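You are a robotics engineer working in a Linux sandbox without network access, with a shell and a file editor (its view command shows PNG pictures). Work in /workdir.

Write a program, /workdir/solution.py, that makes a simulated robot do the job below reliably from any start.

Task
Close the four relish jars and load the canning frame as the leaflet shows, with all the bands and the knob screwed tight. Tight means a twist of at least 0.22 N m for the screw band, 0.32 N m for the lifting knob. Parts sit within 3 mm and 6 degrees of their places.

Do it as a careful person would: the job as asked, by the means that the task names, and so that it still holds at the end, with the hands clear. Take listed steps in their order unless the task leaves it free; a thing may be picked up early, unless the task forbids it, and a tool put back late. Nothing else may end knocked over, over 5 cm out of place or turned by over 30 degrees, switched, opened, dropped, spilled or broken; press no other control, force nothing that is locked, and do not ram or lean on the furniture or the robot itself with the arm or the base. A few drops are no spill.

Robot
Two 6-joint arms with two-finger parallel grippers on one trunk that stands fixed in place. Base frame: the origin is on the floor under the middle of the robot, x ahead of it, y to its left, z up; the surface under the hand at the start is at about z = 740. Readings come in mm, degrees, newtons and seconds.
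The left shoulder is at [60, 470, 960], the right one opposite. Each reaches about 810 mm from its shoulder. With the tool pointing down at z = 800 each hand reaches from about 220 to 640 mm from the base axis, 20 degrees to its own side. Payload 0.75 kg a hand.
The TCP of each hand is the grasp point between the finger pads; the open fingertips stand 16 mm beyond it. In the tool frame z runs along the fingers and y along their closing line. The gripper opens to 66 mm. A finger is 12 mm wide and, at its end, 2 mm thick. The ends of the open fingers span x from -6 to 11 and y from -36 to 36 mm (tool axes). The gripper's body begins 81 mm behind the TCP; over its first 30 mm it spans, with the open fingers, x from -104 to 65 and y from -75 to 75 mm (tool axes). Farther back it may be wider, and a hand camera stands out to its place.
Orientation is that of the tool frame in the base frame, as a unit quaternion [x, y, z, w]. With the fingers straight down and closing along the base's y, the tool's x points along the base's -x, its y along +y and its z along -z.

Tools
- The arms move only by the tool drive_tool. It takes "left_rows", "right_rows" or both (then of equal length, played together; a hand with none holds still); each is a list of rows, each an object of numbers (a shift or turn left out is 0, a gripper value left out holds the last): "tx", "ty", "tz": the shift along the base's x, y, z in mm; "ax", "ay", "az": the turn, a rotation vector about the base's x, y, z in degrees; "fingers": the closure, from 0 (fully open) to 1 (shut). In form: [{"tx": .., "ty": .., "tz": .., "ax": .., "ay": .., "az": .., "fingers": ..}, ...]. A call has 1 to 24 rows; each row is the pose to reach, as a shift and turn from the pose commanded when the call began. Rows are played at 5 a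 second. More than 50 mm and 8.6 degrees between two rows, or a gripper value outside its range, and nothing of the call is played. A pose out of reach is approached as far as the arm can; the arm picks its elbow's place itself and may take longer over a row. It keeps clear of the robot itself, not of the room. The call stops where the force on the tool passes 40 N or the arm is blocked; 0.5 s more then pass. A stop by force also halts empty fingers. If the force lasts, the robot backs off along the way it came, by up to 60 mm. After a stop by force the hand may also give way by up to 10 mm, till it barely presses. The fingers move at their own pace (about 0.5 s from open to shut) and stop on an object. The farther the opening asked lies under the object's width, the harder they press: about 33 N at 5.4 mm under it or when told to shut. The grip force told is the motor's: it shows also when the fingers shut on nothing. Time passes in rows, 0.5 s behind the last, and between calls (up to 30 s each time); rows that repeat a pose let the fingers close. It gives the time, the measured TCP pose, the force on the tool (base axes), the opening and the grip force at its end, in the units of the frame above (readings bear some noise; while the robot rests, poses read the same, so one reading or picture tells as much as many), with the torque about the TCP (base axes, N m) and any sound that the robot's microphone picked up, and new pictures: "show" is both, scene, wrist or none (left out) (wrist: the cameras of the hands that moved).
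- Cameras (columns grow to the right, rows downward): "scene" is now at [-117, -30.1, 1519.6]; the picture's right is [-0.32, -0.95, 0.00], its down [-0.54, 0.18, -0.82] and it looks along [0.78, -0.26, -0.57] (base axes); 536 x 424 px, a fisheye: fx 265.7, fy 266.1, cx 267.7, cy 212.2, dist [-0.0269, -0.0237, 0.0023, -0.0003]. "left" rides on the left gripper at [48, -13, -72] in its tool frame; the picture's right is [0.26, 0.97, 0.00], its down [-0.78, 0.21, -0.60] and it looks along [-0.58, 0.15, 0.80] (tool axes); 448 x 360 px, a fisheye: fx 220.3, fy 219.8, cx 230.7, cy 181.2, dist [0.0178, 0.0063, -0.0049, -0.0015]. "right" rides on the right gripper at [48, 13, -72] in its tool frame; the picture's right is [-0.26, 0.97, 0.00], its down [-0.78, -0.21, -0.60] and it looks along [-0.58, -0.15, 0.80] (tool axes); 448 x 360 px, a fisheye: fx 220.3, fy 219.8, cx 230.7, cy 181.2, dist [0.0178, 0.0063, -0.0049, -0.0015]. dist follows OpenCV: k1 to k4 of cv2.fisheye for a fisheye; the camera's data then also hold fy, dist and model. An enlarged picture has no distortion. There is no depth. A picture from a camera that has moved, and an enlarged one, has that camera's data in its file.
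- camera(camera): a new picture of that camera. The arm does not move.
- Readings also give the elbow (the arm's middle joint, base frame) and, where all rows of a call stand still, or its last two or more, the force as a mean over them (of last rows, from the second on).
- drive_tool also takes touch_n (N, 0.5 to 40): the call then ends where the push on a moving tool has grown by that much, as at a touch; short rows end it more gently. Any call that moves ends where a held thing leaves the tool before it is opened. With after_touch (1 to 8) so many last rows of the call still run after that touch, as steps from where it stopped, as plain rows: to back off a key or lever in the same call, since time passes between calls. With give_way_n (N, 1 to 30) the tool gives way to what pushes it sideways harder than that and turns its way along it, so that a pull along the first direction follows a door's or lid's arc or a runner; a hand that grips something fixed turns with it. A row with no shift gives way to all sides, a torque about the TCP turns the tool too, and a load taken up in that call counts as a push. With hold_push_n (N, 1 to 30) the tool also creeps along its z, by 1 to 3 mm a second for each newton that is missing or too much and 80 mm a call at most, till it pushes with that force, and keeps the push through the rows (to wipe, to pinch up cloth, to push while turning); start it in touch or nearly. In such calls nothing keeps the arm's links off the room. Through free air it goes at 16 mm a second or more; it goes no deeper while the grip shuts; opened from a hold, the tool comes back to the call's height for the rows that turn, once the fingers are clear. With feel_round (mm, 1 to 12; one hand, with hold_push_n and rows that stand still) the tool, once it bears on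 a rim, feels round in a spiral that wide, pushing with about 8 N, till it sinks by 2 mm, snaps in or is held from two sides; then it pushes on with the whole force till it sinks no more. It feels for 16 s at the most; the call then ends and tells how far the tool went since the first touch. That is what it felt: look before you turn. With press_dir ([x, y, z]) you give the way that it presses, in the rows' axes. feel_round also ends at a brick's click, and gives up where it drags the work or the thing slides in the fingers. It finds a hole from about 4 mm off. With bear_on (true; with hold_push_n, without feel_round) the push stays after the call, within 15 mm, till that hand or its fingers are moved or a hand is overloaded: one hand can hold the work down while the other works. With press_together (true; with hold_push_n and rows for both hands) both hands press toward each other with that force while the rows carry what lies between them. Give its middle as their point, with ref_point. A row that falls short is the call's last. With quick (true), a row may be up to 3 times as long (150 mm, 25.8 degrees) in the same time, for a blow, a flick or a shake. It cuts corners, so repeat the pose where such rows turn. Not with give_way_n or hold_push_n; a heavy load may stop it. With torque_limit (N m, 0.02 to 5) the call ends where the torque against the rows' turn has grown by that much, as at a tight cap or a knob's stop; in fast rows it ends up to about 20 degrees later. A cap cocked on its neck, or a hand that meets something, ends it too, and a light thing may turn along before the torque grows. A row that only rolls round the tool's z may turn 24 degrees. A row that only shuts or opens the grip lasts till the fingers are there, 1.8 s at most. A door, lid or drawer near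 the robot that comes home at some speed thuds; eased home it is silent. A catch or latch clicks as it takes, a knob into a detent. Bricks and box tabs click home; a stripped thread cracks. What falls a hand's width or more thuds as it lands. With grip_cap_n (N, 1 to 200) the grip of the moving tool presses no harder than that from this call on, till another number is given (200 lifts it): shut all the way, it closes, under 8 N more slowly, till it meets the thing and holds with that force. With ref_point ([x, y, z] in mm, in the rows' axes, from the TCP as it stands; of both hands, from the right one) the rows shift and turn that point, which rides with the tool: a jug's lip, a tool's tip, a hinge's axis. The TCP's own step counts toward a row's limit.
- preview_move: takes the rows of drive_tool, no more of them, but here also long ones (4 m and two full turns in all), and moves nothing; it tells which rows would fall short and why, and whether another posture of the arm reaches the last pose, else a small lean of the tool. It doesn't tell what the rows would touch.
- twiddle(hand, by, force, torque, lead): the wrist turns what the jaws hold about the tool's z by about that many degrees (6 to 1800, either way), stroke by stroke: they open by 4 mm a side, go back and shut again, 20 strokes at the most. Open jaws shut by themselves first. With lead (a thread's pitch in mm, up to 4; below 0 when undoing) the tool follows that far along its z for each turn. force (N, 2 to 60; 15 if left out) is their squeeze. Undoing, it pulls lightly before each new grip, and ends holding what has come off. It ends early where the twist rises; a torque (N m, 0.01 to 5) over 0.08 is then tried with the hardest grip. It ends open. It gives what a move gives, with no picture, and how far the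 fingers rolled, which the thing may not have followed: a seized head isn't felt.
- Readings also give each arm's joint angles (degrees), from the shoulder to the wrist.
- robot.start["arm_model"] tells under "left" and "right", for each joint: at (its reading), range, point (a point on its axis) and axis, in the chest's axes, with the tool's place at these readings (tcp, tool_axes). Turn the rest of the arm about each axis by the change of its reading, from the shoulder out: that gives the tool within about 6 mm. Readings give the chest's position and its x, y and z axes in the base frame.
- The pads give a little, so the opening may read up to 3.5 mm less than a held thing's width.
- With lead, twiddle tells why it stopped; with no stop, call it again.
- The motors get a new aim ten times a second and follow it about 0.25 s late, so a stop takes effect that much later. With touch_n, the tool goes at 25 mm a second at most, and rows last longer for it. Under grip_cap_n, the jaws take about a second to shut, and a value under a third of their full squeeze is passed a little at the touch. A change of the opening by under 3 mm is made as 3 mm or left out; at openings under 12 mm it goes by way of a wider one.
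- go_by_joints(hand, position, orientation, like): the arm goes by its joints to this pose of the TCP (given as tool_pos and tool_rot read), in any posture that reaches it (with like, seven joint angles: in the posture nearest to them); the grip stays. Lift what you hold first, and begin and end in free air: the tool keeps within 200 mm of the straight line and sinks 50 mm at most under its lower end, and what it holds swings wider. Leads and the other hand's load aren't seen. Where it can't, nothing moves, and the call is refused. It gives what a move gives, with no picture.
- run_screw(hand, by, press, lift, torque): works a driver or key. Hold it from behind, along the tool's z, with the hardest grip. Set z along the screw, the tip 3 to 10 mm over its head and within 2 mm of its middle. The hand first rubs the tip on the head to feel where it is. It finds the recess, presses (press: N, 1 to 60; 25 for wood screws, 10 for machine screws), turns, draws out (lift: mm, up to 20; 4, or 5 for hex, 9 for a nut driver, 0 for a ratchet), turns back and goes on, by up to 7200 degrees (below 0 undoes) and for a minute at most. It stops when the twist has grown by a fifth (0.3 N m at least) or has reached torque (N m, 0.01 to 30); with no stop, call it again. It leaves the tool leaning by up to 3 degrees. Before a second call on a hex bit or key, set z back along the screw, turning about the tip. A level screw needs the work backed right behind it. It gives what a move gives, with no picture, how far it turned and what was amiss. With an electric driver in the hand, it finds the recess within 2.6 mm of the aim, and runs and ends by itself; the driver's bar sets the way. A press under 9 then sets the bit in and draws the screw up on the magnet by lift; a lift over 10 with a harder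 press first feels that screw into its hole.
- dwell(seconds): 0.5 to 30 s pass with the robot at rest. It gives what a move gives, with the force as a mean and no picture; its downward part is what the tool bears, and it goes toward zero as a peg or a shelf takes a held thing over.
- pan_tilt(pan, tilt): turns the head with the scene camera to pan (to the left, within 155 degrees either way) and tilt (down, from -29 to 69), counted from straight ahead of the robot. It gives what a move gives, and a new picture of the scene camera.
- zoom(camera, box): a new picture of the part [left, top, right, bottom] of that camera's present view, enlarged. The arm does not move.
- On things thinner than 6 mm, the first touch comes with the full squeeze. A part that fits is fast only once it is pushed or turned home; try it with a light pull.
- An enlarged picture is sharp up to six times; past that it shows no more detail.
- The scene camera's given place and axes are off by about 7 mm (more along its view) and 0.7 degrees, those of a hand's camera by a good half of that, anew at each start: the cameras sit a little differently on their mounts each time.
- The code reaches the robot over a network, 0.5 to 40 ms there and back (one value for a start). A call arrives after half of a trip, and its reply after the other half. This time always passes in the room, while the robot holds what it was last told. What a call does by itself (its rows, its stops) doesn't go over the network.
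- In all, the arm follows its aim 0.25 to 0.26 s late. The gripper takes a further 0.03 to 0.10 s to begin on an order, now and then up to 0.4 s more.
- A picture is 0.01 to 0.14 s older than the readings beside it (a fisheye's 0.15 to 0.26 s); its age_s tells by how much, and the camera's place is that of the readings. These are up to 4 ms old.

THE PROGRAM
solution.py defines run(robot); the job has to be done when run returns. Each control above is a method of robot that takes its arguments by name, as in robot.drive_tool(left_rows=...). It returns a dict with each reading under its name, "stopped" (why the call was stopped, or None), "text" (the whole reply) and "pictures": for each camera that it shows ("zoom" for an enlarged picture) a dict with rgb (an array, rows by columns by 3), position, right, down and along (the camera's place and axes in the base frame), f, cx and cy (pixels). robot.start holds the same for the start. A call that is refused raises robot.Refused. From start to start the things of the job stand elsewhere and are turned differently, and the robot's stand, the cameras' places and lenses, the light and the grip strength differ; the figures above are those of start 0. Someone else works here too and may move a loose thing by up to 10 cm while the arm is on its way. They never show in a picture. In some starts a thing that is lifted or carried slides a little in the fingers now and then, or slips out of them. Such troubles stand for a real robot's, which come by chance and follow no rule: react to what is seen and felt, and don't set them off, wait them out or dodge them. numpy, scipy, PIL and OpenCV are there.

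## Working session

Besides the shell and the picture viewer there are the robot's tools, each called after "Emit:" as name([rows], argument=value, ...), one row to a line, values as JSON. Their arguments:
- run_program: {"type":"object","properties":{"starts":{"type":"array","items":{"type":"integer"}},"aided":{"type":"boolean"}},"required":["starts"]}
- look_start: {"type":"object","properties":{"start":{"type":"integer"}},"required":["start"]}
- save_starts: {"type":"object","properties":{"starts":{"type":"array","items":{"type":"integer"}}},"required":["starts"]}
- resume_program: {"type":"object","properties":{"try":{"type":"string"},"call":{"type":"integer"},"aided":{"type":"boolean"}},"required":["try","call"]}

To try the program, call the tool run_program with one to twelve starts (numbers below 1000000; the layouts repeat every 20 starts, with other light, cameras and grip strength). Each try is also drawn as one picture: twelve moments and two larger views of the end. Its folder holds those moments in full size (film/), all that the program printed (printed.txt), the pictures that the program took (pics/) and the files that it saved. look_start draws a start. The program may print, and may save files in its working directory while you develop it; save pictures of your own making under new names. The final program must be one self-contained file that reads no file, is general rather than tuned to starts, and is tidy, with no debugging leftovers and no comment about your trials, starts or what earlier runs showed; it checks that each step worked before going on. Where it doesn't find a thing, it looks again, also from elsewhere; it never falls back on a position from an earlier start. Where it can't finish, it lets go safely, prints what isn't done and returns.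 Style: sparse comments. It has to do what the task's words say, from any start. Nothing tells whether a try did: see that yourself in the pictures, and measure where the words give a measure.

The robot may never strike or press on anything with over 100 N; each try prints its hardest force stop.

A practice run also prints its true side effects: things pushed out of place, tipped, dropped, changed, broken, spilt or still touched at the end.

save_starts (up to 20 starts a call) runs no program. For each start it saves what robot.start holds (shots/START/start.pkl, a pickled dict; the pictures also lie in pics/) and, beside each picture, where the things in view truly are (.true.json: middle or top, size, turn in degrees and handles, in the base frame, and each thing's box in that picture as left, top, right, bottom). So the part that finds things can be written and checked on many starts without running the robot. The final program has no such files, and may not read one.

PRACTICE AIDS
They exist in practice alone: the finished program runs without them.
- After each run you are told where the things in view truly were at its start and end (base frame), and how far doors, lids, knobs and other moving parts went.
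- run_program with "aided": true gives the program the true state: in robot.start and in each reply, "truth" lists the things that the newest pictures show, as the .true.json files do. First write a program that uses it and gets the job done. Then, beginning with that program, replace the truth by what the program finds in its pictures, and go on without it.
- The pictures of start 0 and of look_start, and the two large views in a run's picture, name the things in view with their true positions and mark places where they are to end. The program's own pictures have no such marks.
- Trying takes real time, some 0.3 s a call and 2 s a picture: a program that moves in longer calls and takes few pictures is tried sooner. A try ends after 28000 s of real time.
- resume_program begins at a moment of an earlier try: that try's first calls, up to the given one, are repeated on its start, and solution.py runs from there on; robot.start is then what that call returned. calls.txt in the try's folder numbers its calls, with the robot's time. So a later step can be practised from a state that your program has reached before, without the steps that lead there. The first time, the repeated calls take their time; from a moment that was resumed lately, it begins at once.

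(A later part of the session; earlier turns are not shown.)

```bash
cd /workdir; cat src/a_geom.py src/b_shapes.py
```

```text
from functools import lru_cache
from typing import NamedTuple

import cv2
import numpy as np
from numpy.linalg import inv
from scipy.optimize import least_squares
from scipy.spatial.transform import Rotation

TABLE = 740.0
UP = np.array([0.0, 0.0, 1.0])


# ---------------------------------------------------------------- geometry

def rot(vector):
    return cv2.Rodrigues(np.radians(np.array(vector, float)))[0]


def rotvec(R):
    return np.degrees(Rotation.from_matrix(R).as_rotvec())


def frame(p=(0, 0, 0), R=None):
    T = np.eye(4)
    T[:3, 3] = p
    if R is not None:
        T[:3, :3] = R
    return T


def standing(x, y, z=TABLE, yaw=0.0):
    return frame((x, y, z), rot((0, 0, yaw)))


def up(T, height):
    return frame(T[:3, 3] + height * UP, T[:3, :3])


def apply(T, P):
    return np.asarray(P, float) @ T[:3, :3].T + T[:3, 3]


def unit(v):
    return v / np.maximum(np.linalg.norm(v, axis=-1, keepdims=True), 1e-9)


def norm(v):
    return float(np.linalg.norm(v))


def nudged(T, step):
    """The frame shifted (mm) and turned about its origin (degrees), in outer axes."""
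    return frame(T[:3, 3] + step[:3], rot(step[3:]) @ T[:3, :3])


def offset(T, origin):
    return np.r_[T[:3, 3] - origin[:3, 3], rotvec(T[:3, :3] @ origin[:3, :3].T)]


def yaw_of(T):
    return float(np.degrees(np.arctan2(T[1, 0] - T[0, 1], T[0, 0] + T[1, 1])))


def upright(T, z):
    return standing(T[0, 3], T[1, 3], z, yaw_of(T))


def tilt_of(T):
    return float(np.degrees(np.arccos(np.clip(T[2, 2], -1, 1))))


def wrap(angle, period=360.0):
    return (angle + period / 2) % period - period / 2


def bearing(v):
    return float(np.degrees(np.arctan2(v[1], v[0])))


def heading(angle):
    return np.array([np.cos(np.radians(angle)), np.sin(np.radians(angle)), 0.0])


def line(start, end, shift, turn):
    """Poses from just after start up to end, in steps no longer than these."""
    way = offset(end, start)
    n = int(max(1, np.ceil(norm(way[:3]) / shift), np.ceil(norm(way[3:]) / turn)))
    return [nudged(start, way * k / n) for k in range(1, n + 1)]


def pointing(facing, lean=0.0, roll=0.0):
    """The tool's axes: fingers down, leaning toward that bearing, and rolled about themselves."""
    return rot((0, 0, facing)) @ rot((0, 180 - lean, 0)) @ rot((0, 0, roll))


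def camera_pose(picture):
    axes = np.array([picture["right"], picture["down"], picture["along"]]).T
    return frame(picture["position"], Rotation.from_matrix(axes).as_matrix())

# ---------------------------------------------------------------- the parts' shapes

GROUND, METAL, FLANK, GLASS, BLUE, YELLOW, RED, WHITE, GOLD, BLACK, SHADE, WOOD = range(12)
COLOURS = np.array([(1, 1, 1), (1.2, 1.1, 1.08), (.9, .85, .85), (1.12, 1.25, 1.18), (.35, .48, .8), (1.35, 1.1, .3),
                    (1.35, .45, .35), (1.9, 1.8, 1.7), (1.15, .88, .35), (.33, .3, .3), (.5, .5, .48), (1.2, .85, .55)])


def circle(r, z, x=0.0, y=0.0, n=72):
    a = (np.arange(n) + .5) * 2 * np.pi / n
    c, s = np.cos(a), np.sin(a)
    return np.c_[x + r * c, y + r * s, np.full(n, z)], np.c_[-s, c, 0 * a]


def segment(a, b, n):
    a, b = np.array(a, float), np.array(b, float)
    return a + np.outer((np.arange(n) + .5) / n, b - a), np.tile(unit(b - a), (n, 1))


def flanks(eye, r, z0, z1, n):
    """The two outlines of an upright cylinder as seen from the eye."""
    spread = np.degrees(np.arccos(min(1.0, r / max(norm(eye[:2]), 1e-6))))
    sides = [r * heading(bearing(eye) + s * spread) for s in (-1, 1)]
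    return [segment(p + z0 * UP, p + z1 * UP, n) for p in sides]


def fourfold(curves):
    turns = [rot((0, 0, 90 * k)).T for k in range(4)]
    return [(P @ R, D @ R) for R in turns for P, D in curves]


class Shape:
    """Edges and materials of a part; its origin is the middle of its underside."""
    GRAIN = 0.2

    def __init__(self, radius, height, sections, curves, cylinders=(), solid=None):
        self.radius, self.height, self.cylinders, self.solid = radius, height, cylinders, solid
        self.curves = curves
        self.grid = np.zeros((int(height / self.GRAIN) + 3, int(radius / self.GRAIN) + 3), np.uint8)
        for material, outline in sections:
            if len(outline) == 4 and np.isscalar(outline[0]):
                r0, r1, z0, z1 = outline
                outline = [(r0, z0), (r1, z0), (r1, z1), (r0, z1)]
            corners = np.round((np.array(outline) / self.GRAIN + (0, 1)) * 16).astype(np.int32)
            cv2.fillPoly(self.grid, [corners], material, shift=4)

    def edges(self, eye):
        curves = self.curves + [c for wall in self.cylinders for c in flanks(eye, *wall)]
        return np.vstack([c[0] for c in curves]), np.vstack([c[1] for c in curves])

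    def material(self, P):
        rows = np.clip(P[..., 2] / self.GRAIN + 1.5, 0, self.grid.shape[0] - 1).astype(int)
        cols = np.minimum(np.hypot(P[..., 0], P[..., 1]) / self.GRAIN + .5, self.grid.shape[1] - 1).astype(int)
        found = self.grid[rows, cols]
        if self.solid:
            found = np.maximum(found, self.solid(P[..., 0], np.abs(P[..., 1]), P[..., 2]))
        return found


def square(half, z):
    return fourfold([segment((half, -half, z), (half, half, z), 24)])


def hub(r, z0, z1):
    return [(FLANK, (4.7, r, z0, z1)), (METAL, [(4.7, z1), (r, z1), (7, z1 - 3)]),
            (SHADE, [(0, z0), (5.4, z0), (5.4, z1 - 1.2), (4.6, z1 - .5), (4.1, z1 - 1.2), (4.1, z0 + 1), (0, z0 + 1)])]


def base_solid(x, y, z):
    out = np.maximum(np.abs(x), y)
    return BLUE * ((out < 85) & (z > 0) & (z < 15.5) & ((z < 4) | (out > 82)))


def plate_solid(x, y, z):
    return METAL * ((np.maximum(np.abs(x), y) < 81) & (z > 28.5) & (z < 30) & (np.hypot(x, y) > 4.6)
                    & (np.hypot(np.abs(x) - PITCH, y - PITCH) > 28.8))


def cross_solid(x, y, z):
    inset = np.minimum(83.3 - np.maximum(np.abs(x), y), 8 - np.minimum(np.abs(x), y))
    return np.where(inset < 3 - z, FLANK, METAL) * ((inset > 0) & (z > 0) & (z < 3) & (np.hypot(x, y) > 5))


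def rails_solid(x, y, z):
    return WOOD * ((np.abs(np.abs(x) - 11) < 3) & (y < 144) & (z > 0) & (z < 8))


def finger_shape(gap):
    """Both fingers, with the origin between their tips."""
    tip = np.array([(-2, 0, 0), (8.5, 0, 0), (8.5, .1, 0), (-2, .1, 0)])
    root = np.array([(-13.5, 2.9, -36), (19.1, 2.9, -36), (16.2, 13.9, -36), (-13.5, 13.9, -36)])

    def solid(x, y, z):
        t = -z / 36
        across = (y - gap / 2 - 2.9 * t) / (.1 + 10.9 * np.maximum(t, 0))
        return BLACK * ((t > 0) & (t < 1.6) & (across > 0) & (across < 1) & (x > -2 - 11.5 * t)
                        & (x < 8.5 + (10.6 - 2.9 * across) * t))

    curves = []
    for mirror in ((1, 1, 1), (1, -1, 1)):
        a, b = ((P + (0, gap / 2, 0)) * mirror for P in (tip, root))
        curves += [segment(a[k], b[k], 20) for k in range(4)] + [segment(a[k], a[k + 1], 6) for k in (0, 2)]
    return Shape(80, 1, [], curves, solid=solid)


PITCH = 41.0
SQUARE = ("base", "plate", "cross")
SHAPES = {
    "base": Shape(121, 118, [(FLANK, [(0, 4), (4, 4), (4, 116), (3, 118), (0, 118)]),
                             (METAL, [(0, 115), (3, 118), (0, 118)])],
                  square(85, 0) + square(85, 15.5) + fourfold([segment((85, 85, 0), (85, 85, 15.5), 3)])
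                  + [circle(3, 118, n=24)], [(4, 10, 115, 36)], base_solid),
    "plate": Shape(115, 50, hub(9.9, 30, 50), square(81, 28.5) + square(81, 30)
                   + [circle(r, 49.7, n=30) for r in (4.7, 9.8)]
                   + fourfold([circle(28.8, z, PITCH, PITCH, 36) for z in (28.5, 30)]),
                   [(9.9, 30, 50, 6)], plate_solid),
    "jar": Shape(29, 75, [(GLASS, [(0, 0), (28.2, 0), (28.2, 54.3), (23.7, 65), (23.7, 71.4), (19.3, 71.4),
                                   (19.3, 75), (17.05, 75), (17.05, 50), (0, 50)]),
                          (YELLOW, (27.2, 28.2, 4, 52.5)), (SHADE, (17.05, 17.65, 66.2, 74.4)),
                          (YELLOW, (0, 17.75, 40, 66.2))],
                 [circle(*c) for c in ((28.2, 4), (28.2, 52.5), (28.2, 54.3), (23.7, 71.4), (17.05, 74.4),
                                       (16.9, 66.2), (19.3, 74.4))], [(28.2, 6, 52.5, 14), (23.7, 65, 71.4, 3)]),
    "ring": Shape(24, 4, [(RED, (19.7, 23.6, 0, 4))], [circle(r, z) for r in (19.7, 23.6) for z in (.4, 3.6)]),
    "lid": Shape(24, 12, [(WHITE, [(0, 0), (16, 0), (16, 6.5), (23.4, 6.5), (23.4, 11.5), (22.7, 12), (0, 12)])],
                 [circle(23.4, 6.5), circle(23.4, 11.5)], [(23.4, 6.5, 11.5, 3)]),
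    "band": Shape(28, 19, [(GOLD, [(24, 0), (26.8, 0), (26.8, 18.4), (26.3, 19), (17.85, 19), (17.85, 16.5),
                                   (24, 16.5)]), (SHADE, (0, 23.8, 0, .5))],
                  [circle(*c) for c in ((26.8, .2), (26.8, 18.4), (17.85, 18.6), (17.85, 16.5))],
                  [(26.8, 0, 18.4, 8)]),
    "cross": Shape(90, 18, hub(12, 0, 18),
                   fourfold([segment((14, y, z), (83.3, y, z), 14) for y in (-8, 8) for z in (0, 3)]
                            + [segment((83.3, -8, z), (83.3, 8, z), 4) for z in (0, 3)])
                   + [circle(r, 17.7, n=40) for r in (4.7, 11.9)], [(12, 4, 17, 6)], cross_solid),
    "knob": Shape(20, 24, [(BLACK, [(0, 0), (9.5, 0), (9.5, 12), (18.2, 12), (18.2, 19.5), (14.8, 24), (0, 24)])],
                  [circle(9.5, 0, n=40), circle(18.2, 12), circle(18.2, 19.5), circle(14.8, 24)],
                  [(18.2, 12, 19.5, 5), (9.5, 0, 12, 4)]),
    "rails": Shape(145, 8, [], [segment((x, -144, z), (x, 144, z), 60) for x in (-14, -8, 8, 14) for z in (0, 8)]
                   + [segment((x - 3, y, 8), (x + 3, y, 8), 6) for x in (-11, 11) for y in (-144, 144)],
                   solid=rails_solid),
}


# ---------------------------------------------------------------- keeping clear

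class Bulk:
    """The room a thing takes: upright tubes (r0, r1, z0, z1) and boxes (two corners)."""

    def __init__(self, tubes=(), boxes=()):
        self.tubes, self.boxes = tubes, np.array(boxes, float).reshape(-1, 2, 3)
        self.radius = max([t[1] for t in tubes] + [norm(np.abs(b[:, :2]).max(0)) for b in self.boxes])
        rims = [circle(r, z, n=int(r) + 6)[0] for _, r, *heights in tubes for z in heights]
        self.points = np.vstack(rims + [lattice(*b, 12) for b in self.boxes if self.radius < 150] + [(0, 0, 0)])

    def distance(self, P):
        r, z = np.hypot(P[:, 0], P[:, 1]), P[:, 2]
        gaps = [(np.maximum(r - r1, r0 - r if r0 else -r1), np.maximum(z0 - z, z - z1)) for r0, r1, z0, z1 in self.tubes]
        gaps += [np.maximum(low - P, P - high).T for low, high in self.boxes]
        return min(float(np.min(np.linalg.norm(np.maximum(g, 0), axis=0) + np.minimum(np.max(g, 0), 0))) for g in gaps)


def lattice(low, high, step):
    ticks = [np.linspace(a, b, int(np.ceil((b - a) / step)) + 1) for a, b in zip(low, high)]
    return np.stack(np.meshgrid(*ticks), -1).reshape(-1, 3)


@lru_cache(maxsize=None)
def hand_points(opening):
    """Points on the fingers, the camera and the gripper's body, in the tool's frame."""
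    depth = (-81, -45, -20, 16)
    fingers = []
    for z in np.linspace(-81, 16, 21):
        x0, x1, y0, y1 = (np.interp(z, depth, v) for v in ((-32, -28, -14, -2.5), (32, 29, 19, 9), (3, 3, 2.5, 0),
                                                           (36, 23, 14, 1.5)))
        fingers.append(lattice((x0, y0, z), (x1, y1, z), 8) + (0, opening / 2, 0))
    fingers = np.vstack(fingers)
    return np.vstack([fingers, fingers * (1, -1, 1), lattice((32, -32, -81), (66, 32, -62), 10),
                      lattice((-38, -76, -81), (38, 76, -81), 10), lattice((-106, -28, -81), (-38, 28, -81), 10),
                      lattice((-40, -76, -115), (66, 76, -115), 30), lattice((-122, -28, -145), (-122, 28, -100), 30),
                      lattice((-40, -40, -230), (40, 40, -160), 80)])


# The rails are the landmark of the table: its top, the leaflet and the wall are given from their middle.
TOP = np.array([(-80, -630), (370, 470)])
BULKS = {
    "base": Bulk([(0, 4.1, 0, 118)], [[(-85, -85, 0), (85, 85, 15.5)]]),
    "plate": Bulk([(0, 9.9, 30, 50)], [[(-81, -81, 0), (81, 81, 30)]]),
    "jar": Bulk([(0, 28.2, 0, 57), (0, 23.7, 57, 75)]),
    "ring": Bulk([(19.7, 23.6, 0, 4)]),
    "lid": Bulk([(0, 16.5, 0, 6), (0, 23.4, 6, 12)]),
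    "band": Bulk([(0, 26.8, 0, 19)]),
    "cross": Bulk([(0, 12, 0, 18)], [[(-83.3, -8, 0), (83.3, 8, 3)], [(-8, -83.3, 0), (8, 83.3, 3)]]),
    "knob": Bulk([(0, 9.5, 0, 12), (0, 18.2, 12, 24)]),
    "rails": Bulk([], [[(x - 3, -144, 0), (x + 3, 144, 8)] for x in (-11, 11)] + [[(366, -1500, 0), (600, 1500, 900)]]
                  + [[(293 + z / 7, -300, z), (400, 140, z + 105)] for z in (0, 105, 210)]),
}


def clearance(P, parts, enough=40.0):
    """How far these points stay from the parts, up to a distance that is enough."""
    low, high = P[:, :2].min(0), P[:, :2].max(0)
    for part in parts:
        bulk, middle = BULKS[part.kind], part.at[:2]
        if norm(np.clip(middle, low, high) - middle) < bulk.radius + enough + 20:
            enough = min(enough, bulk.distance(apply(inv(part.pose), P)))
    return enough
```

```bash
cd /workdir; cut -c1-220 src/c_vision.py
```

```text
# ---------------------------------------------------------------- fitting shapes to pictures

class Part:
    def __init__(self, kind, pose, shape=None):
        self.kind, self.pose = kind, pose
        self.shape = shape or SHAPES[kind]
        self.level, self.on, self.done = TABLE, None, False

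    @property
    def at(self):
        return self.pose[:3, 3]

    @property
    def bearers(self):
        """The part itself and all that it rests on."""
        return [self] + (self.on.bearers if self.on else [])


class View:
    """A picture, scaled so that the table is neutral grey, and the camera's pose."""

    def __init__(self, picture, grey=None):
        self.rgb = cv2.GaussianBlur(picture["rgb"].astype(np.float32), (0, 0), .7)
        if grey is not None:
            self.rgb /= np.float32(grey)
        self.size = np.array(self.rgb.shape[1::-1])
        self.focal = np.array([picture["f"], picture.get("fy", picture["f"])])
        self.centre = np.array([picture["cx"], picture["cy"]])
        self.dist = picture.get("dist")
        self.pose = camera_pose(picture)
        self.clear = cv2.erode((picture["rgb"].max(2) > 6).astype(np.uint8), np.ones((5, 5), np.uint8),
                               borderValue=0)

    @property
    def eye(self):
        return self.pose[:3, 3]

    def pixels(self, P):
        P = (P - self.eye) @ self.pose[:3, :3]
        if self.dist is None:
            scale = 1 / np.maximum(P[..., 2], 1e-3)
        else:
            r = np.maximum(np.hypot(P[..., 0], P[..., 1]), 1e-6)
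            t = np.minimum(np.arctan2(r, P[..., 2]), 1.5)
            scale = t * np.polyval(np.r_[self.dist[::-1], 1], t * t) / r
        return P[..., :2] * scale[..., None] * self.focal + self.centre

    def box(self, point, radius):
        half = int(np.clip(radius / norm(point - self.eye) * self.focal[0], 30, 150))
        middle = np.clip(self.pixels(np.array(point, float)), half, self.size - half).astype(int)
        return [*(middle - half).tolist(), *(middle + half).tolist()]

    def sample(self, uv, image=None):
        uv = np.clip(uv, -9, 9999).astype(np.float32)
        return cv2.remap(self.rgb if image is None else image, uv[..., 0], uv[..., 1], cv2.INTER_LINEAR)

    def faces(self, part):
        r, h = part.shape.radius * .7, part.shape.height
        P = apply(part.pose, [(0, 0, 0), (0, 0, h), (r, 0, h), (-r, 0, h), (0, r, h), (0, -r, h)])
        return bool(self.shows(self.pixels(P)[None]).any())

    def hide(self, corners):
        """Leaves out what lies behind the hull of these points."""
        t = np.linspace(0, 1, 7)[:, None, None, None]
        uv = self.pixels((corners[:, None] * t + corners * (1 - t)).reshape(-1, 3))
        cv2.fillConvexPoly(self.clear, cv2.convexHull(np.clip(uv, -3000, 3000).astype(np.int32)), 0)

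    def shows(self, uv):
        return self.sample(uv.reshape(-1, uv.shape[-2], 2), self.clear).reshape(uv.shape[:-1]) > 0


def first_hits(eye, P, parts):
    """Material, owner and depth beyond P of what the rays from the eye through P meet."""
    rays = unit(P - eye)
    material, owner, depth = np.zeros(len(P), int), np.full(len(P), -1), np.full(len(P), 1e3)
    for k, part in enumerate(parts):
        shape = part.shape
        to_middle = apply(part.pose, (0, 0, shape.height / 2)) - P
        reach, abreast = np.hypot(shape.radius, shape.height / 2), np.sum(to_middle * rays, 1)
        near = np.flatnonzero((np.linalg.norm(np.cross(to_middle, rays), axis=1) < reach) & (abreast < reach + 90))
        if not len(near):
            continue
        depths = np.c_[abreast[near, None] + np.arange(-reach, reach, 1.4), np.tile(np.arange(-10, 10, .5), (len(near), 1))]
        start, way = apply(inv(part.pose), P[near]), rays[near] @ part.pose[:3, :3]
        met = shape.material(start[:, None] + way[:, None] * depths[..., None])
        depths[(met == 0) | (depths < -np.linalg.norm(P[near] - eye, axis=1)[:, None])] = 1e3
        first = np.arange(len(near)), depths.argmin(1)
        nearer = depths[first] < depth[near]
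        i = near[nearer]
        material[i], owner[i], depth[i] = met[first][nearer], k, depths[first][nearer]
    return material, owner, depth


class Outline:
    """The edge points of a part that a view should show, and the colour step at each."""

    def __init__(self, view, part, others=(), every=1):
        self.view, self.part = view, part
        parts = [part] + [p for p in others if p is not part]
        local, along = part.shape.edges(apply(inv(part.pose), view.eye))
        shown = np.flatnonzero(view.shows(view.pixels(apply(part.pose, local))[None])[0])[::every]
        local, along = local[shown], along[shown]
        P = apply(part.pose, local)
        side = unit(np.cross(P - view.eye, along @ part.pose[:3, :3].T))
        (m0, o0, d0), (m1, o1, d1) = (first_hits(view.eye, P + s * .4 * side, parts) for s in (1, -1))
        keep = (np.where(d0 < d1, o0, o1) == 0) & (np.minimum(d0, d1) < 4) & (np.maximum(d0, d1) > -1) & (m0 != m1)
        step = (COLOURS[m0] - COLOURS[m1])[keep]
        hue = step - step.mean(1, keepdims=True)
        tinted = np.linalg.norm(hue, axis=1) > .25
        step[tinted] = hue[tinted] + .15 * (step - hue)[tinted]
        self.cue = unit(step)
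        self.either_way = np.maximum(m0, m1)[keep] <= GLASS
        self.cue[self.either_way] = 3 ** -.5
        self.local, self.along, self.side = local[keep], along[keep], side[keep] @ part.pose[:3, :3]

    def __len__(self):
        return len(self.local)

    def project(self):
        pose, view = self.part.pose, self.view
        P = apply(pose, self.local)
        uv = view.pixels(P)
        slope = np.stack([view.pixels(P + .1 * e) - uv for e in np.eye(3)], 2) * 10
        tangent = unit(np.einsum("nij,nj->ni", slope, self.along @ pose[:3, :3].T))
        normal = tangent[:, ::-1] * (1, -1)
        gain = np.einsum("ni,nij->nj", normal, slope)
        sign = np.sign(np.sum(gain * (self.side @ pose[:3, :3].T), 1))[:, None]
        return P, uv, normal * sign, gain * sign

    def strength(self, ahead, behind):
        rise = np.sum((ahead - behind) * self.cue[:, None], 2) / ((ahead + behind).mean(2) / 2 + .25)
        return np.where(self.either_way[:, None], np.abs(rise), rise)

    def measure(self, span):
        """For each point, how many pixels off its edge lies, and how distinct it is."""
        P, uv, normal, gain = self.project()
        steps = np.arange(-span - 2, span + 3.)
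        spots = uv[:, None] + normal[:, None] * steps[:, None]
        colours, shown = self.view.sample(spots), self.view.shows(spots)
        rise = np.sum((colours[:, 2:] - colours[:, :-2]) * self.cue[:, None], 2)
        rise /= colours.mean((1, 2))[:, None] + .25
        rise = np.where(self.either_way[:, None], np.abs(rise), rise) * shown[:, 1:-1]
        peak = (rise[:, 1:-1] >= rise[:, :-2]) & (rise[:, 1:-1] > rise[:, 2:])
        best = (rise[:, 1:-1] * peak * np.exp(-.5 * (steps[2:-2] / span) ** 2)).argmax(1)
        n = np.arange(len(P))
        a, b, c = (rise[n, best + k] for k in range(3))
        off = steps[best + 2] + np.clip(.5 * (c - a) / np.maximum(2 * b - a - c, 1e-6), -.5, .5)
        return P, gain, off, np.clip(b * peak[n, best] / .08 - .25, 0, 1)

    def support(self):
        """The share of the points that lie on an edge of the right kind."""
        if len(self) < 8:
            return 0.0
        _, _, off, clarity = self.measure(4)
        return float(np.mean(clarity * (np.abs(off) < 1.5)))

    def scores(self, shifts, width):
        """Edge evidence for the part moved by each of the shifts."""
        P, _, normal, _ = self.project()
        uv = self.view.pixels(P[:, None] + shifts)
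        image = cv2.GaussianBlur(self.view.rgb, (0, 0), .6 * width)
        ahead, behind = (self.view.sample(uv + s * width * normal[:, None], image) for s in (1, -1))
        return np.mean(np.tanh(self.strength(ahead, behind) / .25) * self.view.shows(uv), 0)


def square_grid(half, step):
    ticks = np.arange(-half, half + step / 2, step)
    x, y = np.meshgrid(ticks, ticks)
    return np.c_[x.ravel(), y.ravel(), np.zeros(x.size)]


def seek(view, parts, others, half):
    """The level shift, up to half either way, that lays the parts best on the picture."""
    outlines = [o for o in (Outline(view, p, others) for p in parts if view.faces(p)) if len(o) > 8]
    if not outlines:
        return np.zeros(3)
    step = max(1.0, half / 14)
    shifts = square_grid(half, step)
    width = max(1.5, step * view.focal[0] / norm(parts[0].at - view.eye))
    scores = np.average([o.scores(shifts, width) for o in outlines], 0, [len(o) for o in outlines])
    return shifts[np.argmax(scores - .07 * np.linalg.norm(shifts, axis=1) / half)]


def fit(views, loose, others=(), spans=(8, 6, 4, 3, 2, 2)):
    """Moves parts and views till the parts' edges lie on the pictures' edges.

    loose maps each to its prior: a pose and the spread of its six coordinates. A part takes along what it bears.
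    Returns the outlines and the covariance that is left."""
    column = {thing: slice(6 * k, 6 * k + 6) for k, thing in enumerate(loose)}
    stiffness = np.concatenate([1 / np.square(np.array(spread, float)) for _, spread in loose.values()])
    priors = {thing: pose for thing, (pose, _) in loose.items()}
    parts = [p for p in loose if isinstance(p, Part)]
    scene = parts + [p for p in others if p not in loose]
    outlines, hessian = [], np.diag(stiffness)
    for turn, span in enumerate(spans):
        if turn in (0, len(spans) // 2):
            outlines = [Outline(v, p, scene) for v in views for p in parts if v.faces(p)]
            outlines = [o for o in outlines if len(o) > 5]
        if not outlines:
            break
        rows, offs, weights = [], [], []
        for o in outlines:
            P, gain, off, clarity = o.measure(span)
            row = np.zeros((len(P), len(stiffness)))
            for part in (p for p in o.part.bearers if p in loose):
                row[:, column[part]] = np.c_[gain, np.radians(np.cross(P - part.at, gain))]
            if o.view in column:
                row[:, column[o.view]] = -np.c_[gain, np.radians(np.cross(P - o.view.eye, gain))]
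            rows.append(row), offs.append(off), weights.append(clarity)
        A, off, clarity = np.vstack(rows), np.concatenate(offs), np.concatenate(weights)
        strayed = np.concatenate([offset(thing.pose, priors[thing]) for thing in loose])
        step = np.zeros(len(stiffness))
        for scale in np.array([.8, .5, .35, .3]) * span:
            w = clarity / (1 + ((off - A @ step) / scale) ** 2) ** 2 / max(1.0, span / 3) ** 2
            hessian = A.T @ (A * w[:, None]) + np.diag(stiffness)
            step = np.linalg.solve(hessian, A.T @ (w * off) - stiffness * strayed)
        for thing in loose:
            motion = nudged(thing.pose, step[column[thing]]) @ inv(thing.pose)
            thing.pose = motion @ thing.pose
            for rider in (p for p in parts if thing in p.bearers[1:]):
                rider.pose, priors[rider] = motion @ rider.pose, motion @ priors[rider]
    return outlines, inv(hessian)


def agreement(outlines, parts):
    """The share of the parts' edge points that the pictures bear out."""
    own = [o for o in outlines if o.part in parts]
    return sum(o.support() * len(o) for o in own) / max(sum(len(o) for o in own), 25)


def resting(part, aside, rise):
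    """The prior of a part whose place is known to within so much; only a loose ring may lie aslant."""
    if part.kind == "ring" and not part.on:
        return part.pose, (aside, aside, 3, 10, 10, .1)
    return upright(part.pose, part.level), (aside, aside, rise, rise / 4, rise / 4, 5)


def likely_places(views, kind, area, count):
    """Poses within an area at which the pictures most resemble a part, best first."""
    radius = SHAPES[kind].radius
    step, half = (2.0, 60) if radius < 50 else (4.0, 112)
    yaws = np.arange(-45, 45, 6) if kind in SQUARE else [0]
    shifts, found = square_grid(half, step), []
    for middle in lattice(*(np.c_[area + [[half], [-half]], [TABLE + 5 * (kind == "ring")] * 2]), 2 * half):
        view = min(views, key=lambda v: norm(v.pixels(middle) / v.size - .5))
        width = max(1.5, .8 * step * view.focal[0] / norm(middle - view.eye))
        for yaw in yaws:
            outline = Outline(view, Part(kind, standing(*middle, yaw)), every=3 if kind in SQUARE else 2)
            if len(outline) > 15:
                scores = outline.scores(shifts, width)
                found += [(scores[k], standing(*(middle + shifts[k]), yaw)) for k in np.argsort(-scores)[:40]]
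    places = []
    for _, pose in sorted(found, key=lambda f: -f[0]):
        if all(norm((pose - other)[:2, 3]) > .7 * min(radius, 40) for other in places):
            places.append(pose)
            if len(places) == count:
                break
    return places
```

```bash
cd /workdir; cut -c1-220 src/d_arm.py
```

```text
# ---------------------------------------------------------------- the arms

class Trouble(Exception):
    """A step did not come out as it should."""


class Arm:
    """One arm: its true kinematics, and moves that allow for sag and friction in the joints."""
    JOINTS = [0, 1, 3, 4, 5, 6]
    FRICTION = np.array([.14, 1.15, .35, .15, .2, .2])
    STIFFNESS = np.array([40, 55, 55, 6, 12, 6])
    FINGERTIPS = frame((0, 0, 16))
    FINGER = np.array([(-2.8, -.7, 16.8), (9.3, -.7, 16.8), (9.3, 1.2, 16.8), (-2.8, 1.2, 16.8),
                       (-28, 2, -55), (29, 2, -45), (26, 24, -45), (-28, 26, -55)])

    def __init__(self, robot, side):
        self.robot, self.side = robot, side
        self.sign = 1 if side == "left" else -1
        model, chest = robot.start["arm_model"][side], np.array(robot.start["chest position"])
        self.q_model = np.array(model["at"])[self.JOINTS]
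        self.pivots = np.array(model["point"])[self.JOINTS] + chest
        self.axes = unit(np.array(model["axis"])[self.JOINTS])
        self.tool = frame(model["tcp"] + chest, Rotation.from_matrix(np.array(model["tool_axes"]).T).as_matrix())
        self.shoulder = chest + (60, 470 * self.sign, 0)
        self.errors = np.zeros(15)
        self.read(robot.start)
        self.command, self.sense = self.reading, np.zeros(6)
        self.lens = View(robot.start["pictures"][side])
        self.mount = inv(self.reading) @ self.lens.pose
        self.grey, self.held, self.grip, self.parked = None, None, None, False
        self.expected, self.spread = np.zeros(15), np.r_[[2.5] * 6, 3, 3, 2, 4, 4, 4, .45, .45, .45]

    def chain(self, q):
        """The tool's pose at these joint angles, and its change per degree of each."""
        T, axes, points = np.eye(4), [], []
        for turn, axis, point in zip(q - self.q_model, self.axes, self.pivots):
            turn = rot(axis * turn)
            axes.append(T[:3, :3] @ axis), points.append(apply(T, point))
            T = T @ frame(point - turn @ point, turn)
        T = T @ self.tool
        return T, np.c_[np.radians(np.cross(axes, T[:3, 3] - points)), axes].T

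    def solve(self, T, q):
        for _ in range(40):
            now, slope = self.chain(q)
            miss = offset(T, now)
            if np.abs(miss).max() < 2e-3:
                return q
            step = np.linalg.solve(slope.T @ slope + 1e-4 * np.eye(6), slope.T @ miss)
            q = q + step * min(1, 12 / np.abs(step).max())
        raise Trouble("a pose is out of reach")

    def read(self, reply):
        value = lambda name: reply[f"{self.side}_{name}"]
        self.reading = frame(value("tool_pos"), Rotation.from_quat(value("tool_rot")).as_matrix())
        self.q = self.solve(self.reading, np.array(value("joint angles"))[self.JOINTS])
        self.gap, self.squeeze = value("finger_gap"), value("finger_force")
        self.force, self.moment = np.array(value("wrist_force")), np.array(value("moment"))
        self.pose = self.true_pose(self.q, self.errors)

    def true_pose(self, q, errors):
        return frame(errors[6:9]) @ self.chain(q + errors[:6])[0]

    def camera(self, q, mount, errors):
        slip = nudged(self.FINGERTIPS, errors[9:]) @ inv(self.FINGERTIPS)
        return self.true_pose(q, errors) @ slip @ mount

    def picture(self, point=None, radius=0.0):
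        """The hand camera's whole view, or an enlargement of what lies round a point."""
        if point is None:
            picture = self.robot.camera(camera=self.side)["pictures"][self.side]
        else:
            self.lens.pose = self.camera(self.q, self.mount, self.errors)
            picture = self.robot.zoom(camera=self.side, box=self.lens.box(point, radius))["pictures"]["zoom"]
        view = View(picture, self.grey)
        view.owner, view.q, view.mount = self, self.q, inv(self.reading) @ view.pose
        view.pose = self.camera(view.q, view.mount, self.errors)
        return view

    def hide_fingers(self, view, gap):
        hand = self.true_pose(view.q, self.errors)
        for side in (1, -1):
            view.hide(apply(hand, (self.FINGER + (0, gap / 2, 0)) * (1, side, 1)))
        return view

    def find_fingers(self, views):
        """Learns how the camera sits on the hand from where the open fingers show."""
        for view in views:
            view.rgb = view.rgb.mean(2, keepdims=True).repeat(3, 2) / np.float32(np.percentile(view.rgb, 75))
            view.pose = inv(self.FINGERTIPS) @ view.mount
        fingers = Part("fingers", np.eye(4), finger_shape(66))
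        for half, step, width in ((15, 1.5, 5), (3, .75, 2.5)):
            shifts = np.vstack([square_grid(half, step) + z * UP for z in np.arange(-half, half + .1, step)])
            scores = sum(Outline(view, fingers).scores(shifts, width) for view in views)
            fingers.pose = frame(fingers.at + shifts[scores.argmax()])
        outlines, _ = fit(views, {fingers: (np.eye(4), (5, 5, 5, .05, .05, .05))}, spans=(5, 4, 3, 3, 2, 2))
        note("fingers", -fingers.at, [round(o.support(), 2) for o in outlines])
        if outlines and max(o.support() for o in outlines) > .45:
            self.errors[9:12] = self.expected[9:12] = -fingers.at
            self.spread[9:12] = .4, .4, .5

    def joints_for(self, T, near):
        return self.solve(frame(-self.errors[6:9]) @ T, near + self.errors[:6]) - self.errors[:6]

    @property
    def tip(self):
        """The point that fine moves steer: the underside of what is held, or else between the fingertips."""
        return apply(self.grip, (0, 0, 29 * (self.held.kind == "plate"))) if self.held else self.FINGERTIPS[:3, 3]

    @property
    def at(self):
        return apply(self.pose, self.tip)

    def points(self, opening=None):
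        hand = hand_points(round(self.gap if opening is None else opening))
        return np.vstack([hand, apply(self.grip, BULKS[self.held.kind].points)]) if self.held else hand

    @property
    def q_command(self):
        return self.solve(self.command, self.q)

    def sag(self, T):
        return np.array([0, .0028 * norm((T[:3, 3] - self.shoulder)[:2]), .4, 0, 0, 0])

    def call(self, name, **arguments):
        try:
            reply = getattr(self.robot, name)(**arguments)
        except self.robot.Refused as refusal:
            raise Trouble(str(refusal))
        self.read(reply)
        return reply

    def jump(self, T):
        """Goes by the joints through free air; this also tells the commanded pose exactly."""
        self.call("go_by_joints", hand=self.side, position=T[:3, 3].tolist(),
                  orientation=Rotation.from_matrix(T[:3, :3]).as_quat().tolist())
        self.command, self.sense = T, np.zeros(6)

    def drive(self, commands, fingers=None, **options):
        """Plays commanded poses, one a row."""
        poses = []
        for T in commands:
            last = poses[-1] if poses else self.command
            rolls_only = norm((inv(last) @ T - np.eye(4))[:3, 2:]) < 1e-4
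            poses += line(last, T, 48, 23.5 if rolls_only else 8.4)
        for first in range(0, len(poses), 24):
            rows = [dict(zip(("tx", "ty", "tz", "ax", "ay", "az"), offset(T, self.command).tolist()))
                    for T in poses[first:first + 24]]
            if fingers is not None:
                rows[0]["fingers"] = float(fingers)
            reply = self.call("drive_tool", **{f"{self.side}_rows": rows}, **options)
            if reply["stopped"] or "out of reach" in reply["text"]:
                self.command, self.sense = self.reading, np.zeros(6)
                raise Trouble(reply["stopped"] or "a pose is out of reach")
            self.command = poses[first:first + 24][-1]
        return reply

    def follow(self, path, rest=1, **options):
        """Leads the true tool along these poses, each joint being pulled just past its friction."""
        q, commands = self.q, []
        for T in path:
            q, before = self.joints_for(T, q), q
            self.sense = np.where(np.abs(q - before) > .02, np.sign(q - before), self.sense)
            commands.append(self.chain(q - self.sag(T) + self.FRICTION * self.sense)[0])
        return self.drive(commands + commands[-1:] * rest, **options)

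    def angles(self, T):
        """The elbow-up posture for a pose: bearing, upper arm, elbow and the three wrist angles; and the stretch."""
        wrist = apply(T, (0, 0, -200)) - self.shoulder
        stretch, rise = norm(wrist), np.arctan2(norm(wrist[:2]), wrist[2])
        upper, fore = (np.arccos(np.clip((stretch ** 2 + a * a - b * b) / (2 * stretch * a), -1, 1))
                       for a, b in ((305.8, 300), (300, 305.8)))
        M = pointing(bearing(wrist), 180 - np.degrees(rise + fore)).T @ T[:3, :3]
        swing = np.arctan2(M[1, 2], M[0, 2])
        spin = np.arctan2(M[2, 1], -M[2, 0])
        bent = np.degrees([rise - upper, upper + fore, swing, np.arccos(np.clip(M[2, 2], -1, 1)), spin])
        return np.r_[bearing(wrist), bent], stretch

    def strain(self, T, slack=0):
        """How awkward a pose is; infinite where the arm can't work, or with slack, can't pass."""
        (_, _, _, swing, pitch, spin), stretch = self.angles(T)
        if not (230 < stretch < 584 + 11 * slack and abs(swing) < 75 + 35 * slack and 14 - 6 * slack < pitch < 115
                and abs(spin) < 166 + 8 * slack):
            return np.inf
        return (swing / 55) ** 2 + (spin / 150) ** 2 + max(0, 30 - pitch) ** 2 / 150 + max(0, stretch - 560) ** 2 / 400

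    def drawn_in(self, T):
        """The pose, moved toward the shoulder as far as is needed to reach it."""
        wrist = apply(T, (0, 0, -200)) - self.shoulder
        excess = norm(wrist[:2]) - np.sqrt(max(590 ** 2 - wrist[2] ** 2, 1))
        return frame(-max(0, excess) * unit(wrist * (1, 1, 0))) @ T

    def path(self, start, end, pace):
        """A straight line on which a level load stays level; it turns the way round that the wrist allows."""
        turn = frame(R=end[:3, :3] @ start[:3, :3].T)
        tilt = rotvec(rot((0, 0, -yaw_of(turn))) @ turn[:3, :3])
        shift, paths = end[:3, 3] - start[:3, 3], []
        for yaw in yaw_of(turn), yaw_of(turn) - np.copysign(360, yaw_of(turn)):
            n = int(max(1, np.ceil(norm(shift) / pace), np.ceil(np.hypot(yaw, norm(tilt)) / 7.5)))
            turned = lambda t: rot((0, 0, t * yaw)) @ rot(t * tilt) @ start[:3, :3]
            paths.append([self.drawn_in(frame(start[:3, 3] + t * shift, turned(t))) for t in np.arange(1, n + 1) / n])
            if n < 3 or self.passes(paths[-1]):
                return paths[-1]
        return paths[0]

    def passes(self, path):
        return all(self.strain(T, 1) < np.inf for T in path)

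    def move(self, T, pace=25.0, **options):
        return self.follow(self.path(self.pose, T, pace), **options)

    def nudge(self, step, rows=1, **options):
        """Turns the joints by this much; those that are not to turn are eased so that they do not creep."""
        sense = np.sign(step) * (np.abs(step) > .02)
        q = self.q_command + .8 * self.FRICTION * (sense - self.sense)
        self.sense = sense
        return self.drive([self.chain(q + step * k / rows)[0] for k in range(1, rows + 1)], **options)

    def steps_for(self, down, aside):
        """The joint turns for a small move: the whole arm for its height, waist and wrist for its place."""
        slope = self.chain(self.q)[1]
        step = np.linalg.solve(slope.T @ slope + 1e-3 * np.eye(6), slope.T @ [0, 0, -down, 0, 0, 0])
        step[[0, 4]] += np.linalg.solve(slope[:2, [0, 4]], aside[:2])
        return step

    def settle(self, point, within=.4, height=2.0, tries=8):
        """Corrects the place of a tool that is nearly there."""
        for _ in range(tries):
            miss = point - self.at
            if norm(miss[:2]) < within and abs(miss[2]) < height:
                break
            self.nudge(self.steps_for(-.7 * miss[2] * (abs(miss[2]) > height), .8 * miss))
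        return norm((point - self.at)[:2])

    def lower(self, point, pace=3.0, press=4.0):
        """Goes down to a point in short corrected steps; tells whether it got there or bears on something."""
        behind = 0.0
        while self.at[2] > point[2] + .4:
            before, miss = self.at[2], point - self.at
            down = min(max(pace, -miss[2] / 2.5), -miss[2])
            self.nudge(self.steps_for(down, .7 * miss), rows=1 + int(down / 5))
            sunk = before - self.at[2]
            behind = max(0.0, behind + down - 1.5 * sunk)
            if behind > press and self.force[2] > 4.5 or behind > 18:
                return False
        return True

    def load(self, force, gain=.8, roll=0.0, level=0.0):
        """Comes nearer to feeling this force, by giving each joint its share of what is lacking.

        With level, the hand also gives way to tipping moments, so that both fingertips bear alike."""
        lack = self.force - force
        lack *= gain * min(1, 14 / max(norm(lack), 1))
        tipping = (self.moment * 1e3 - np.cross(self.at - self.pose[:3, 3], self.force)) * (1, 1, 0)
        step = self.chain(self.q)[1].T @ np.r_[lack * (.6, .6, 1), level * np.radians(tipping)] / self.STIFFNESS
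        self.drive([self.chain(self.q_command + step)[0] @ frame(R=rot((0, 0, roll)))])

    @property
    def twist(self):
        """The torque against a clockwise turn."""
        return float(-self.moment @ self.reading[:3, 2])

    def bear(self, newtons, tries=8):
        """Presses straight down with this force."""
        for _ in range(tries):
            if abs(self.force[2] - newtons) < 2.5 and norm(self.force[:2]) < 5:
                break
            self.load(newtons * UP)

    def held_down(self):
        """Whether what the fingers hold withstands a light pull."""
        start = self.at[2]
        for _ in range(5):
            self.load(-10 * UP)
            note("pull", self.at[2] - start, self.force)
            if self.at[2] > start + 4.5:
                return False
        return True

    def wiggle(self, radius, turn):
        pivot = frame(self.at)
        self.drive([frame(radius * heading(a)) @ pivot @ standing(0, 0, 0, turn * heading(a / 2)[1]) @ inv(pivot)
                    @ self.command for a in range(0, 720, 45)] + [self.command])

    def set_fingers(self, opening, rows=3, **options):
        self.nudge(np.zeros(6), rows, fingers=np.clip(1 - opening / 66, 0, 1), **options)

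    def roll(self, degrees):
        self.drive([self.command @ frame(R=rot((0, 0, degrees)))])

    def relax(self):
        """Takes all load off the joints where they stand."""
        self.jump(self.chain(self.q - self.sag(self.pose))[0])
```

```bash
cd /workdir; cut -c1-220 src/e_bench.py
```

```text
# ---------------------------------------------------------------- the cameras' picture of the table

class Head:
    """The scene camera."""

    def __init__(self, robot):
        self.robot, self.grey, self.lens = robot, None, None
        self.errors, self.expected, self.spread = np.zeros(6), np.zeros(6), np.array([7, 7, 7, .7, .7, .7])

    def face_table(self, tilt):
        self.lens = View(self.robot.pan_tilt(pan=0, tilt=tilt)["pictures"]["scene"])
        self.grey = table_grey(self.lens)

    def camera(self, q, mount, errors):
        return nudged(mount, errors)

    def picture(self, point, radius):
        reply = self.robot.zoom(camera="scene", box=self.lens.box(point, radius))
        view = View(reply["pictures"]["zoom"], self.grey)
        view.owner, view.q, view.mount = self, None, view.pose
        view.pose = self.camera(None, view.mount, self.errors)
        return view

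    def tiles(self):
        return [self.picture(np.array([520, y, TABLE]), 235) for y in (435, 145, -145, -435)]


def table_grey(view):
    spots = square_grid(400, 10) * (.3, 1, 0) + (540, 0, TABLE)
    uv = view.pixels(spots)[None]
    colours = view.sample(uv)[0][view.shows(uv)[0]]
    tint = np.ptp(colours, axis=1) / colours.max(1)
    return np.median(colours[tint <= np.median(tint)], 0)


def tune(views, covariance):
    """Sets the errors of the cameras' owners so that they explain where the views were taken from."""
    owners = list({v.owner: None for v in views})
    cuts = np.cumsum([len(o.errors) for o in owners])[:-1]
    wobble = np.concatenate([(.5, .5, .5, .15, .15, .15) if v.q is not None else (.1, .1, .1, .03, .03, .03)
                             for v in views])
    whiten = inv(np.linalg.cholesky(covariance + np.diag(wobble ** 2)))
    expected, spread = (np.concatenate(x) for x in zip(*[(o.expected, o.spread) for o in owners]))

    def misses(x):
        errors = dict(zip(owners, np.split(x, cuts)))
        off = np.concatenate([offset(v.pose, v.owner.camera(v.q, v.mount, errors[v.owner])) for v in views])
        return np.r_[whiten @ off, (x - expected) / spread]

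    best = least_squares(misses, np.concatenate([o.errors for o in owners]), loss="soft_l1", f_scale=2,
                         diff_step=None, max_nfev=12)
    for owner, errors in zip(owners, np.split(best.x, cuts)):
        owner.errors = errors


def align(view, parts, pivot, turns, half):
    """Lays a view whose pose is only roughly known on the parts; gives the share of edges that agree."""
    start = view.pose
    near = [p for p in parts if view.faces(p) and norm(p.at - view.eye) < 430]
    outlines = [o for o in (Outline(view, p, parts) for p in near) if len(o) > 8]
    if len(outlines) < 2:
        return 0.0
    shifts, best = square_grid(half, 2.5), (-1, start)
    for turn in turns:
        view.pose = nudged(frame(pivot), np.array([0, 0, 0, 0, 0, turn])) @ frame(-pivot) @ start
        scores = sum(o.scores(shifts, 2.5) * len(o) ** .5 for o in outlines)
        if scores.max() > best[0]:
            best = scores.max(), frame(-shifts[scores.argmax()]) @ view.pose
    view.pose = best[1]
    copies = [Part(p.kind, p.pose) for p in near]
    loose = {p: (p.pose, (1.2, 1.2, .3 + 1.5 * (p.kind == "ring"), .1, .1, 1)) for p in copies}
    outlines, _ = fit([view], {**loose, view: (start, (12, 12, 8, 5, 5, 5))}, spans=(9, 8, 6, 4, 3, 3, 2, 2))
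    return float(np.mean([o.support() for o in outlines])) if outlines else 0.0


class Bench:
    """What stands where, as far as the cameras have shown."""
    COUNTS = {"base": 1, "jar": 4, "band": 4, "knob": 1, "ring": 4, "plate": 1, "lid": 4, "cross": 1}
    VIEWPOINTS = [(480, 28, 0), (420, 42, -70), (570, 16, -30), (560, 38, 40), (400, 14, 90), (500, 30, 150)]

    def __init__(self, robot):
        self.robot = robot
        self.left, self.right = self.arms = Arm(robot, "left"), Arm(robot, "right")
        self.head, self.parts = Head(robot), []

    def of(self, kind):
        return [p for p in self.parts if p.kind == kind]

    def one(self, kind):
        if not self.of(kind):
            raise Trouble(f"no {kind} is to be seen")
        return self.of(kind)[0]

    def loose(self, kind):
        return [p for p in self.of(kind) if not p.on]

    def stack(self, root):
        return [root] + [q for p in self.parts if p.on is root for q in self.stack(p)]

    def shift(self, root, motion):
        for part in self.stack(root):
            part.pose = motion @ part.pose

    @property
    def top(self):
        return self.one("rails").at[:2] + TOP

    def ready(self, arm):
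        return frame((420, 380 * arm.sign, 1020), pointing(-14 * arm.sign))

    def park(self, arm):
        if not arm.parked:
            arm.jump(frame((200, 700 * arm.sign, 1050), pointing(58 * arm.sign)))
            arm.parked = True

    def use(self, arm):
        self.park(self.right if arm is self.left else self.left)
        if arm.parked:
            arm.jump(self.ready(arm))
            arm.parked = False

    def measure(self, views, root, aside, held=None, freed=None):
        """Fits a part with all that it bears, and tells how well the edges agree.

        freed is one of these parts and the spread of its pose, if that is the one to be judged."""
        stack = self.stack(root)
        before = [p.pose for p in stack]
        loose = {p: (p.pose, (.8, .8, .02, .02, .02, .1) if p.kind == "jar" else (.4, .4, .02, .02, .02, .5))
                 for p in stack}
        loose[root] = resting(root, aside, .1 if views[0].owner is self.head else 1.2)
        if freed:
            loose[freed[0]] = freed[0].pose, freed[1]
        if held:
            loose[held] = held.pose, (1.5, 1.5, 1.5, 1, 1, 1)
        outlines, _ = fit(views, loose, self.parts, spans=(10, 8, 6, 4, 3, 3, 2, 2))
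        share = agreement(outlines, self.stack(freed[0]) if freed else stack)
        note("measure", freed[0] if freed else root, loose, outlines, views, share)
        if share <= .4:
            for part, pose in zip(stack, before):
                part.pose = pose
        elif root.kind != "ring":
            self.shift(root, upright(root.pose, root.level) @ inv(root.pose))
        return share

    def find(self, views, kind, count, area):
        """Adds those of the likeliest places to the parts that bear a closer look."""
        for pose in likely_places(views, kind, area, count + 6):
            part = Part(kind, pose)
            if count and self.measure(views, part, 10) > .55 and clearance(
                    apply(part.pose, BULKS[kind].points), [p for p in self.parts if p.kind != "rails"]) > -6:
                self.parts.append(part)
                count -= 1

    def find_frame(self, views):
        base = self.one("base")
        for pose in [base.pose] + likely_places(views, "base", self.top, 3):
            turn = wrap(yaw_of(pose) - yaw_of(base.pose), 90)
            motion = standing(*pose[:3, 3], yaw_of(base.pose) + turn) @ inv(base.pose)
            self.shift(base, motion)
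            if self.measure(views, base, 10) > .5:
                return
            self.shift(base, inv(motion))

    def take_stock(self, views):
        """Confirms the parts that are still where they were, and searches for the others."""
        if not self.of("rails"):
            self.find(views, "rails", 1, np.array([(250, -150), (560, 350)]))
        for part in [p for p in self.parts if p.kind != "rails" and not p.on]:
            if any(v.faces(part) for v in views) and self.measure(views, part, 6) < .5:
                if len(self.stack(part)) > 1:
                    self.find_frame(views)
                else:
                    self.parts.remove(part)
        for kind, count in self.COUNTS.items():
            if len(self.of(kind)) < count:
                self.find(views, kind, count - len(self.of(kind)), self.top)
        note("stock", [len(self.of(kind)) for kind in self.COUNTS])

    def survey(self):
        for arm in self.arms:
            self.park(arm)
        tiles = self.head.tiles()
        self.take_stock(tiles)
        return tiles

    def passable(self, arm, path, points, margin=3):
        """Whether the arm can follow a path, and keeps so far from the leaflet and the wall."""
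        return arm.passes(path) and all(clearance(apply(T, points), self.of("rails")) > margin for T in path)

    def sweep(self, arm):
        """Leads the open hand over its half of the table, and halts at each viewpoint."""
        self.use(arm)
        for farthest, turn, roll in self.VIEWPOINTS:
            for reach in range(farthest, 330, -25):
                facing = -turn * arm.sign
                place = arm.shoulder * (1, 1, 0) + reach * heading(facing) + (950 if reach < 540 else 925) * UP
                T = frame(place, pointing(facing, max(0, reach - 540) / 3, roll * arm.sign))
                there, back = arm.path(arm.pose, T, 40), arm.path(T, self.ready(arm), 40)
                if self.passable(arm, there + back, hand_points(66), 35):
                    arm.follow(there, fingers=0)
                    yield arm.picture()
                    break
        arm.move(self.ready(arm), 40)

    def search_by_hand(self, kind):
        for arm in self.arms:
            for view in list(self.sweep(arm)):
                missing = self.COUNTS[kind] - len(self.of(kind))
                if missing:
                    self.find([arm.hide_fingers(view, 66)], kind, missing, self.top)

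    def look_round(self, arm):
        pictures, fingers, matched = [], [], []
        for view in self.sweep(arm):
            pictures.append(view)
            if len(pictures) % 2 == 0:
                fingers.append(arm.picture(apply(arm.pose, (3, 0, 12)), 46))
        arm.find_fingers(fingers)
        for view in pictures:
            view.pose = arm.camera(view.q, view.mount, arm.errors)
            arm.hide_fingers(view, 66)
        arm.grey = np.median([table_grey(view) for view in pictures], 0)
        for view in pictures:
            view.rgb /= np.float32(arm.grey)
            view.pose = arm.camera(view.q, view.mount, arm.errors)
            search = ((-1.5, 0, 1.5), 15) if matched else (np.arange(-8, 9, 2), 40)
            share = align(view, self.parts, arm.true_pose(view.q, arm.errors)[:3, 3], *search)
            note("align", arm.side, round(share, 2), offset(view.pose, arm.camera(view.q, view.mount, arm.errors)))
            if share > .6:
                matched.append(view)
                tune(matched, np.diag(np.tile(np.square((2, 2, 1.5, .5, .5, .5)), len(matched))))
        if len(matched) < 3:
            raise Trouble(f"the {arm.side} hand's camera could not be matched with the table")
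        return matched

    def calibrate(self, tiles):
        """Learns from the parts on the table where the hands and cameras truly are."""
        views = tiles + self.look_round(self.right) + self.look_round(self.left)
        loose = {v: (v.pose, (40, 40, 40, 10, 10, 10)) for v in views}
        loose.update({p: (p.pose, (30, 30, 3, 8, 8, .1)) if p.kind == "ring"
                      else (upright(p.pose, TABLE), (30, 30, .05, .05, .05, 20)) for p in self.parts})
        _, covariance = fit(views, loose, spans=(6, 4, 4, 3, 3, 2))
        n = 6 * len(views)
        tune(views, covariance[:n, :n])
        for view in views:
            loose[view] = view.owner.camera(view.q, view.mount, view.owner.errors), (.5, .5, .5, .15, .15, .15)
        fit(views, loose, spans=(3, 2))
        for arm in self.arms:
            arm.pose = arm.true_pose(arm.q, arm.errors)
        note("calibrated", np.max([np.abs(offset(view.pose, loose[view][0])) for view in views], 0))

    def look(self, arm, root, half=0, aside=3.0, point=None, radius=None):
        """Measures a part, and with it the held one, in an enlarged picture of the hand's camera."""
        point = apply(root.pose, (0, 0, .6 * root.shape.height)) if point is None else point
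        view = arm.hide_fingers(arm.picture(point, radius or 1.5 * root.shape.radius + 10), arm.gap)
        if arm.held:
            arm.held.pose = arm.pose @ arm.grip
        step = seek(view, self.stack(root), self.parts, half) if half else np.zeros(3)
        self.shift(root, frame(step))
        if self.measure([view], root, aside, arm.held) <= .4:
            self.shift(root, frame(-step))
            raise Trouble(f"the {root.kind} is not where it was")
        if arm.held:
            arm.grip = inv(arm.pose) @ arm.held.pose
        return view

    def check_grip(self, arm):
        """Measures how the part lies in the fingers."""
        part = arm.held
        part.pose = expected = arm.pose @ arm.grip
        middle = apply(part.pose, (0, 0, .6 * part.shape.height))
        view = arm.hide_fingers(arm.picture(middle, 1.5 * part.shape.radius + 10), arm.gap)
        tilt = {"ring": 10, "knob": 1}.get(part.kind, 4)
        outlines, _ = fit([view], {part: (expected, (2, 2, 2, tilt, tilt, 3))}, self.parts, (16, 12, 8, 6, 4, 3, 2, 2))
        note("grip", part, {part: (expected,)}, outlines, [view], agreement(outlines, [part]))
        if agreement(outlines, [part]) < .4:
            raise Trouble(f"the {part.kind} does not lie in the fingers as it should")
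        arm.grip = inv(arm.pose) @ part.pose
```

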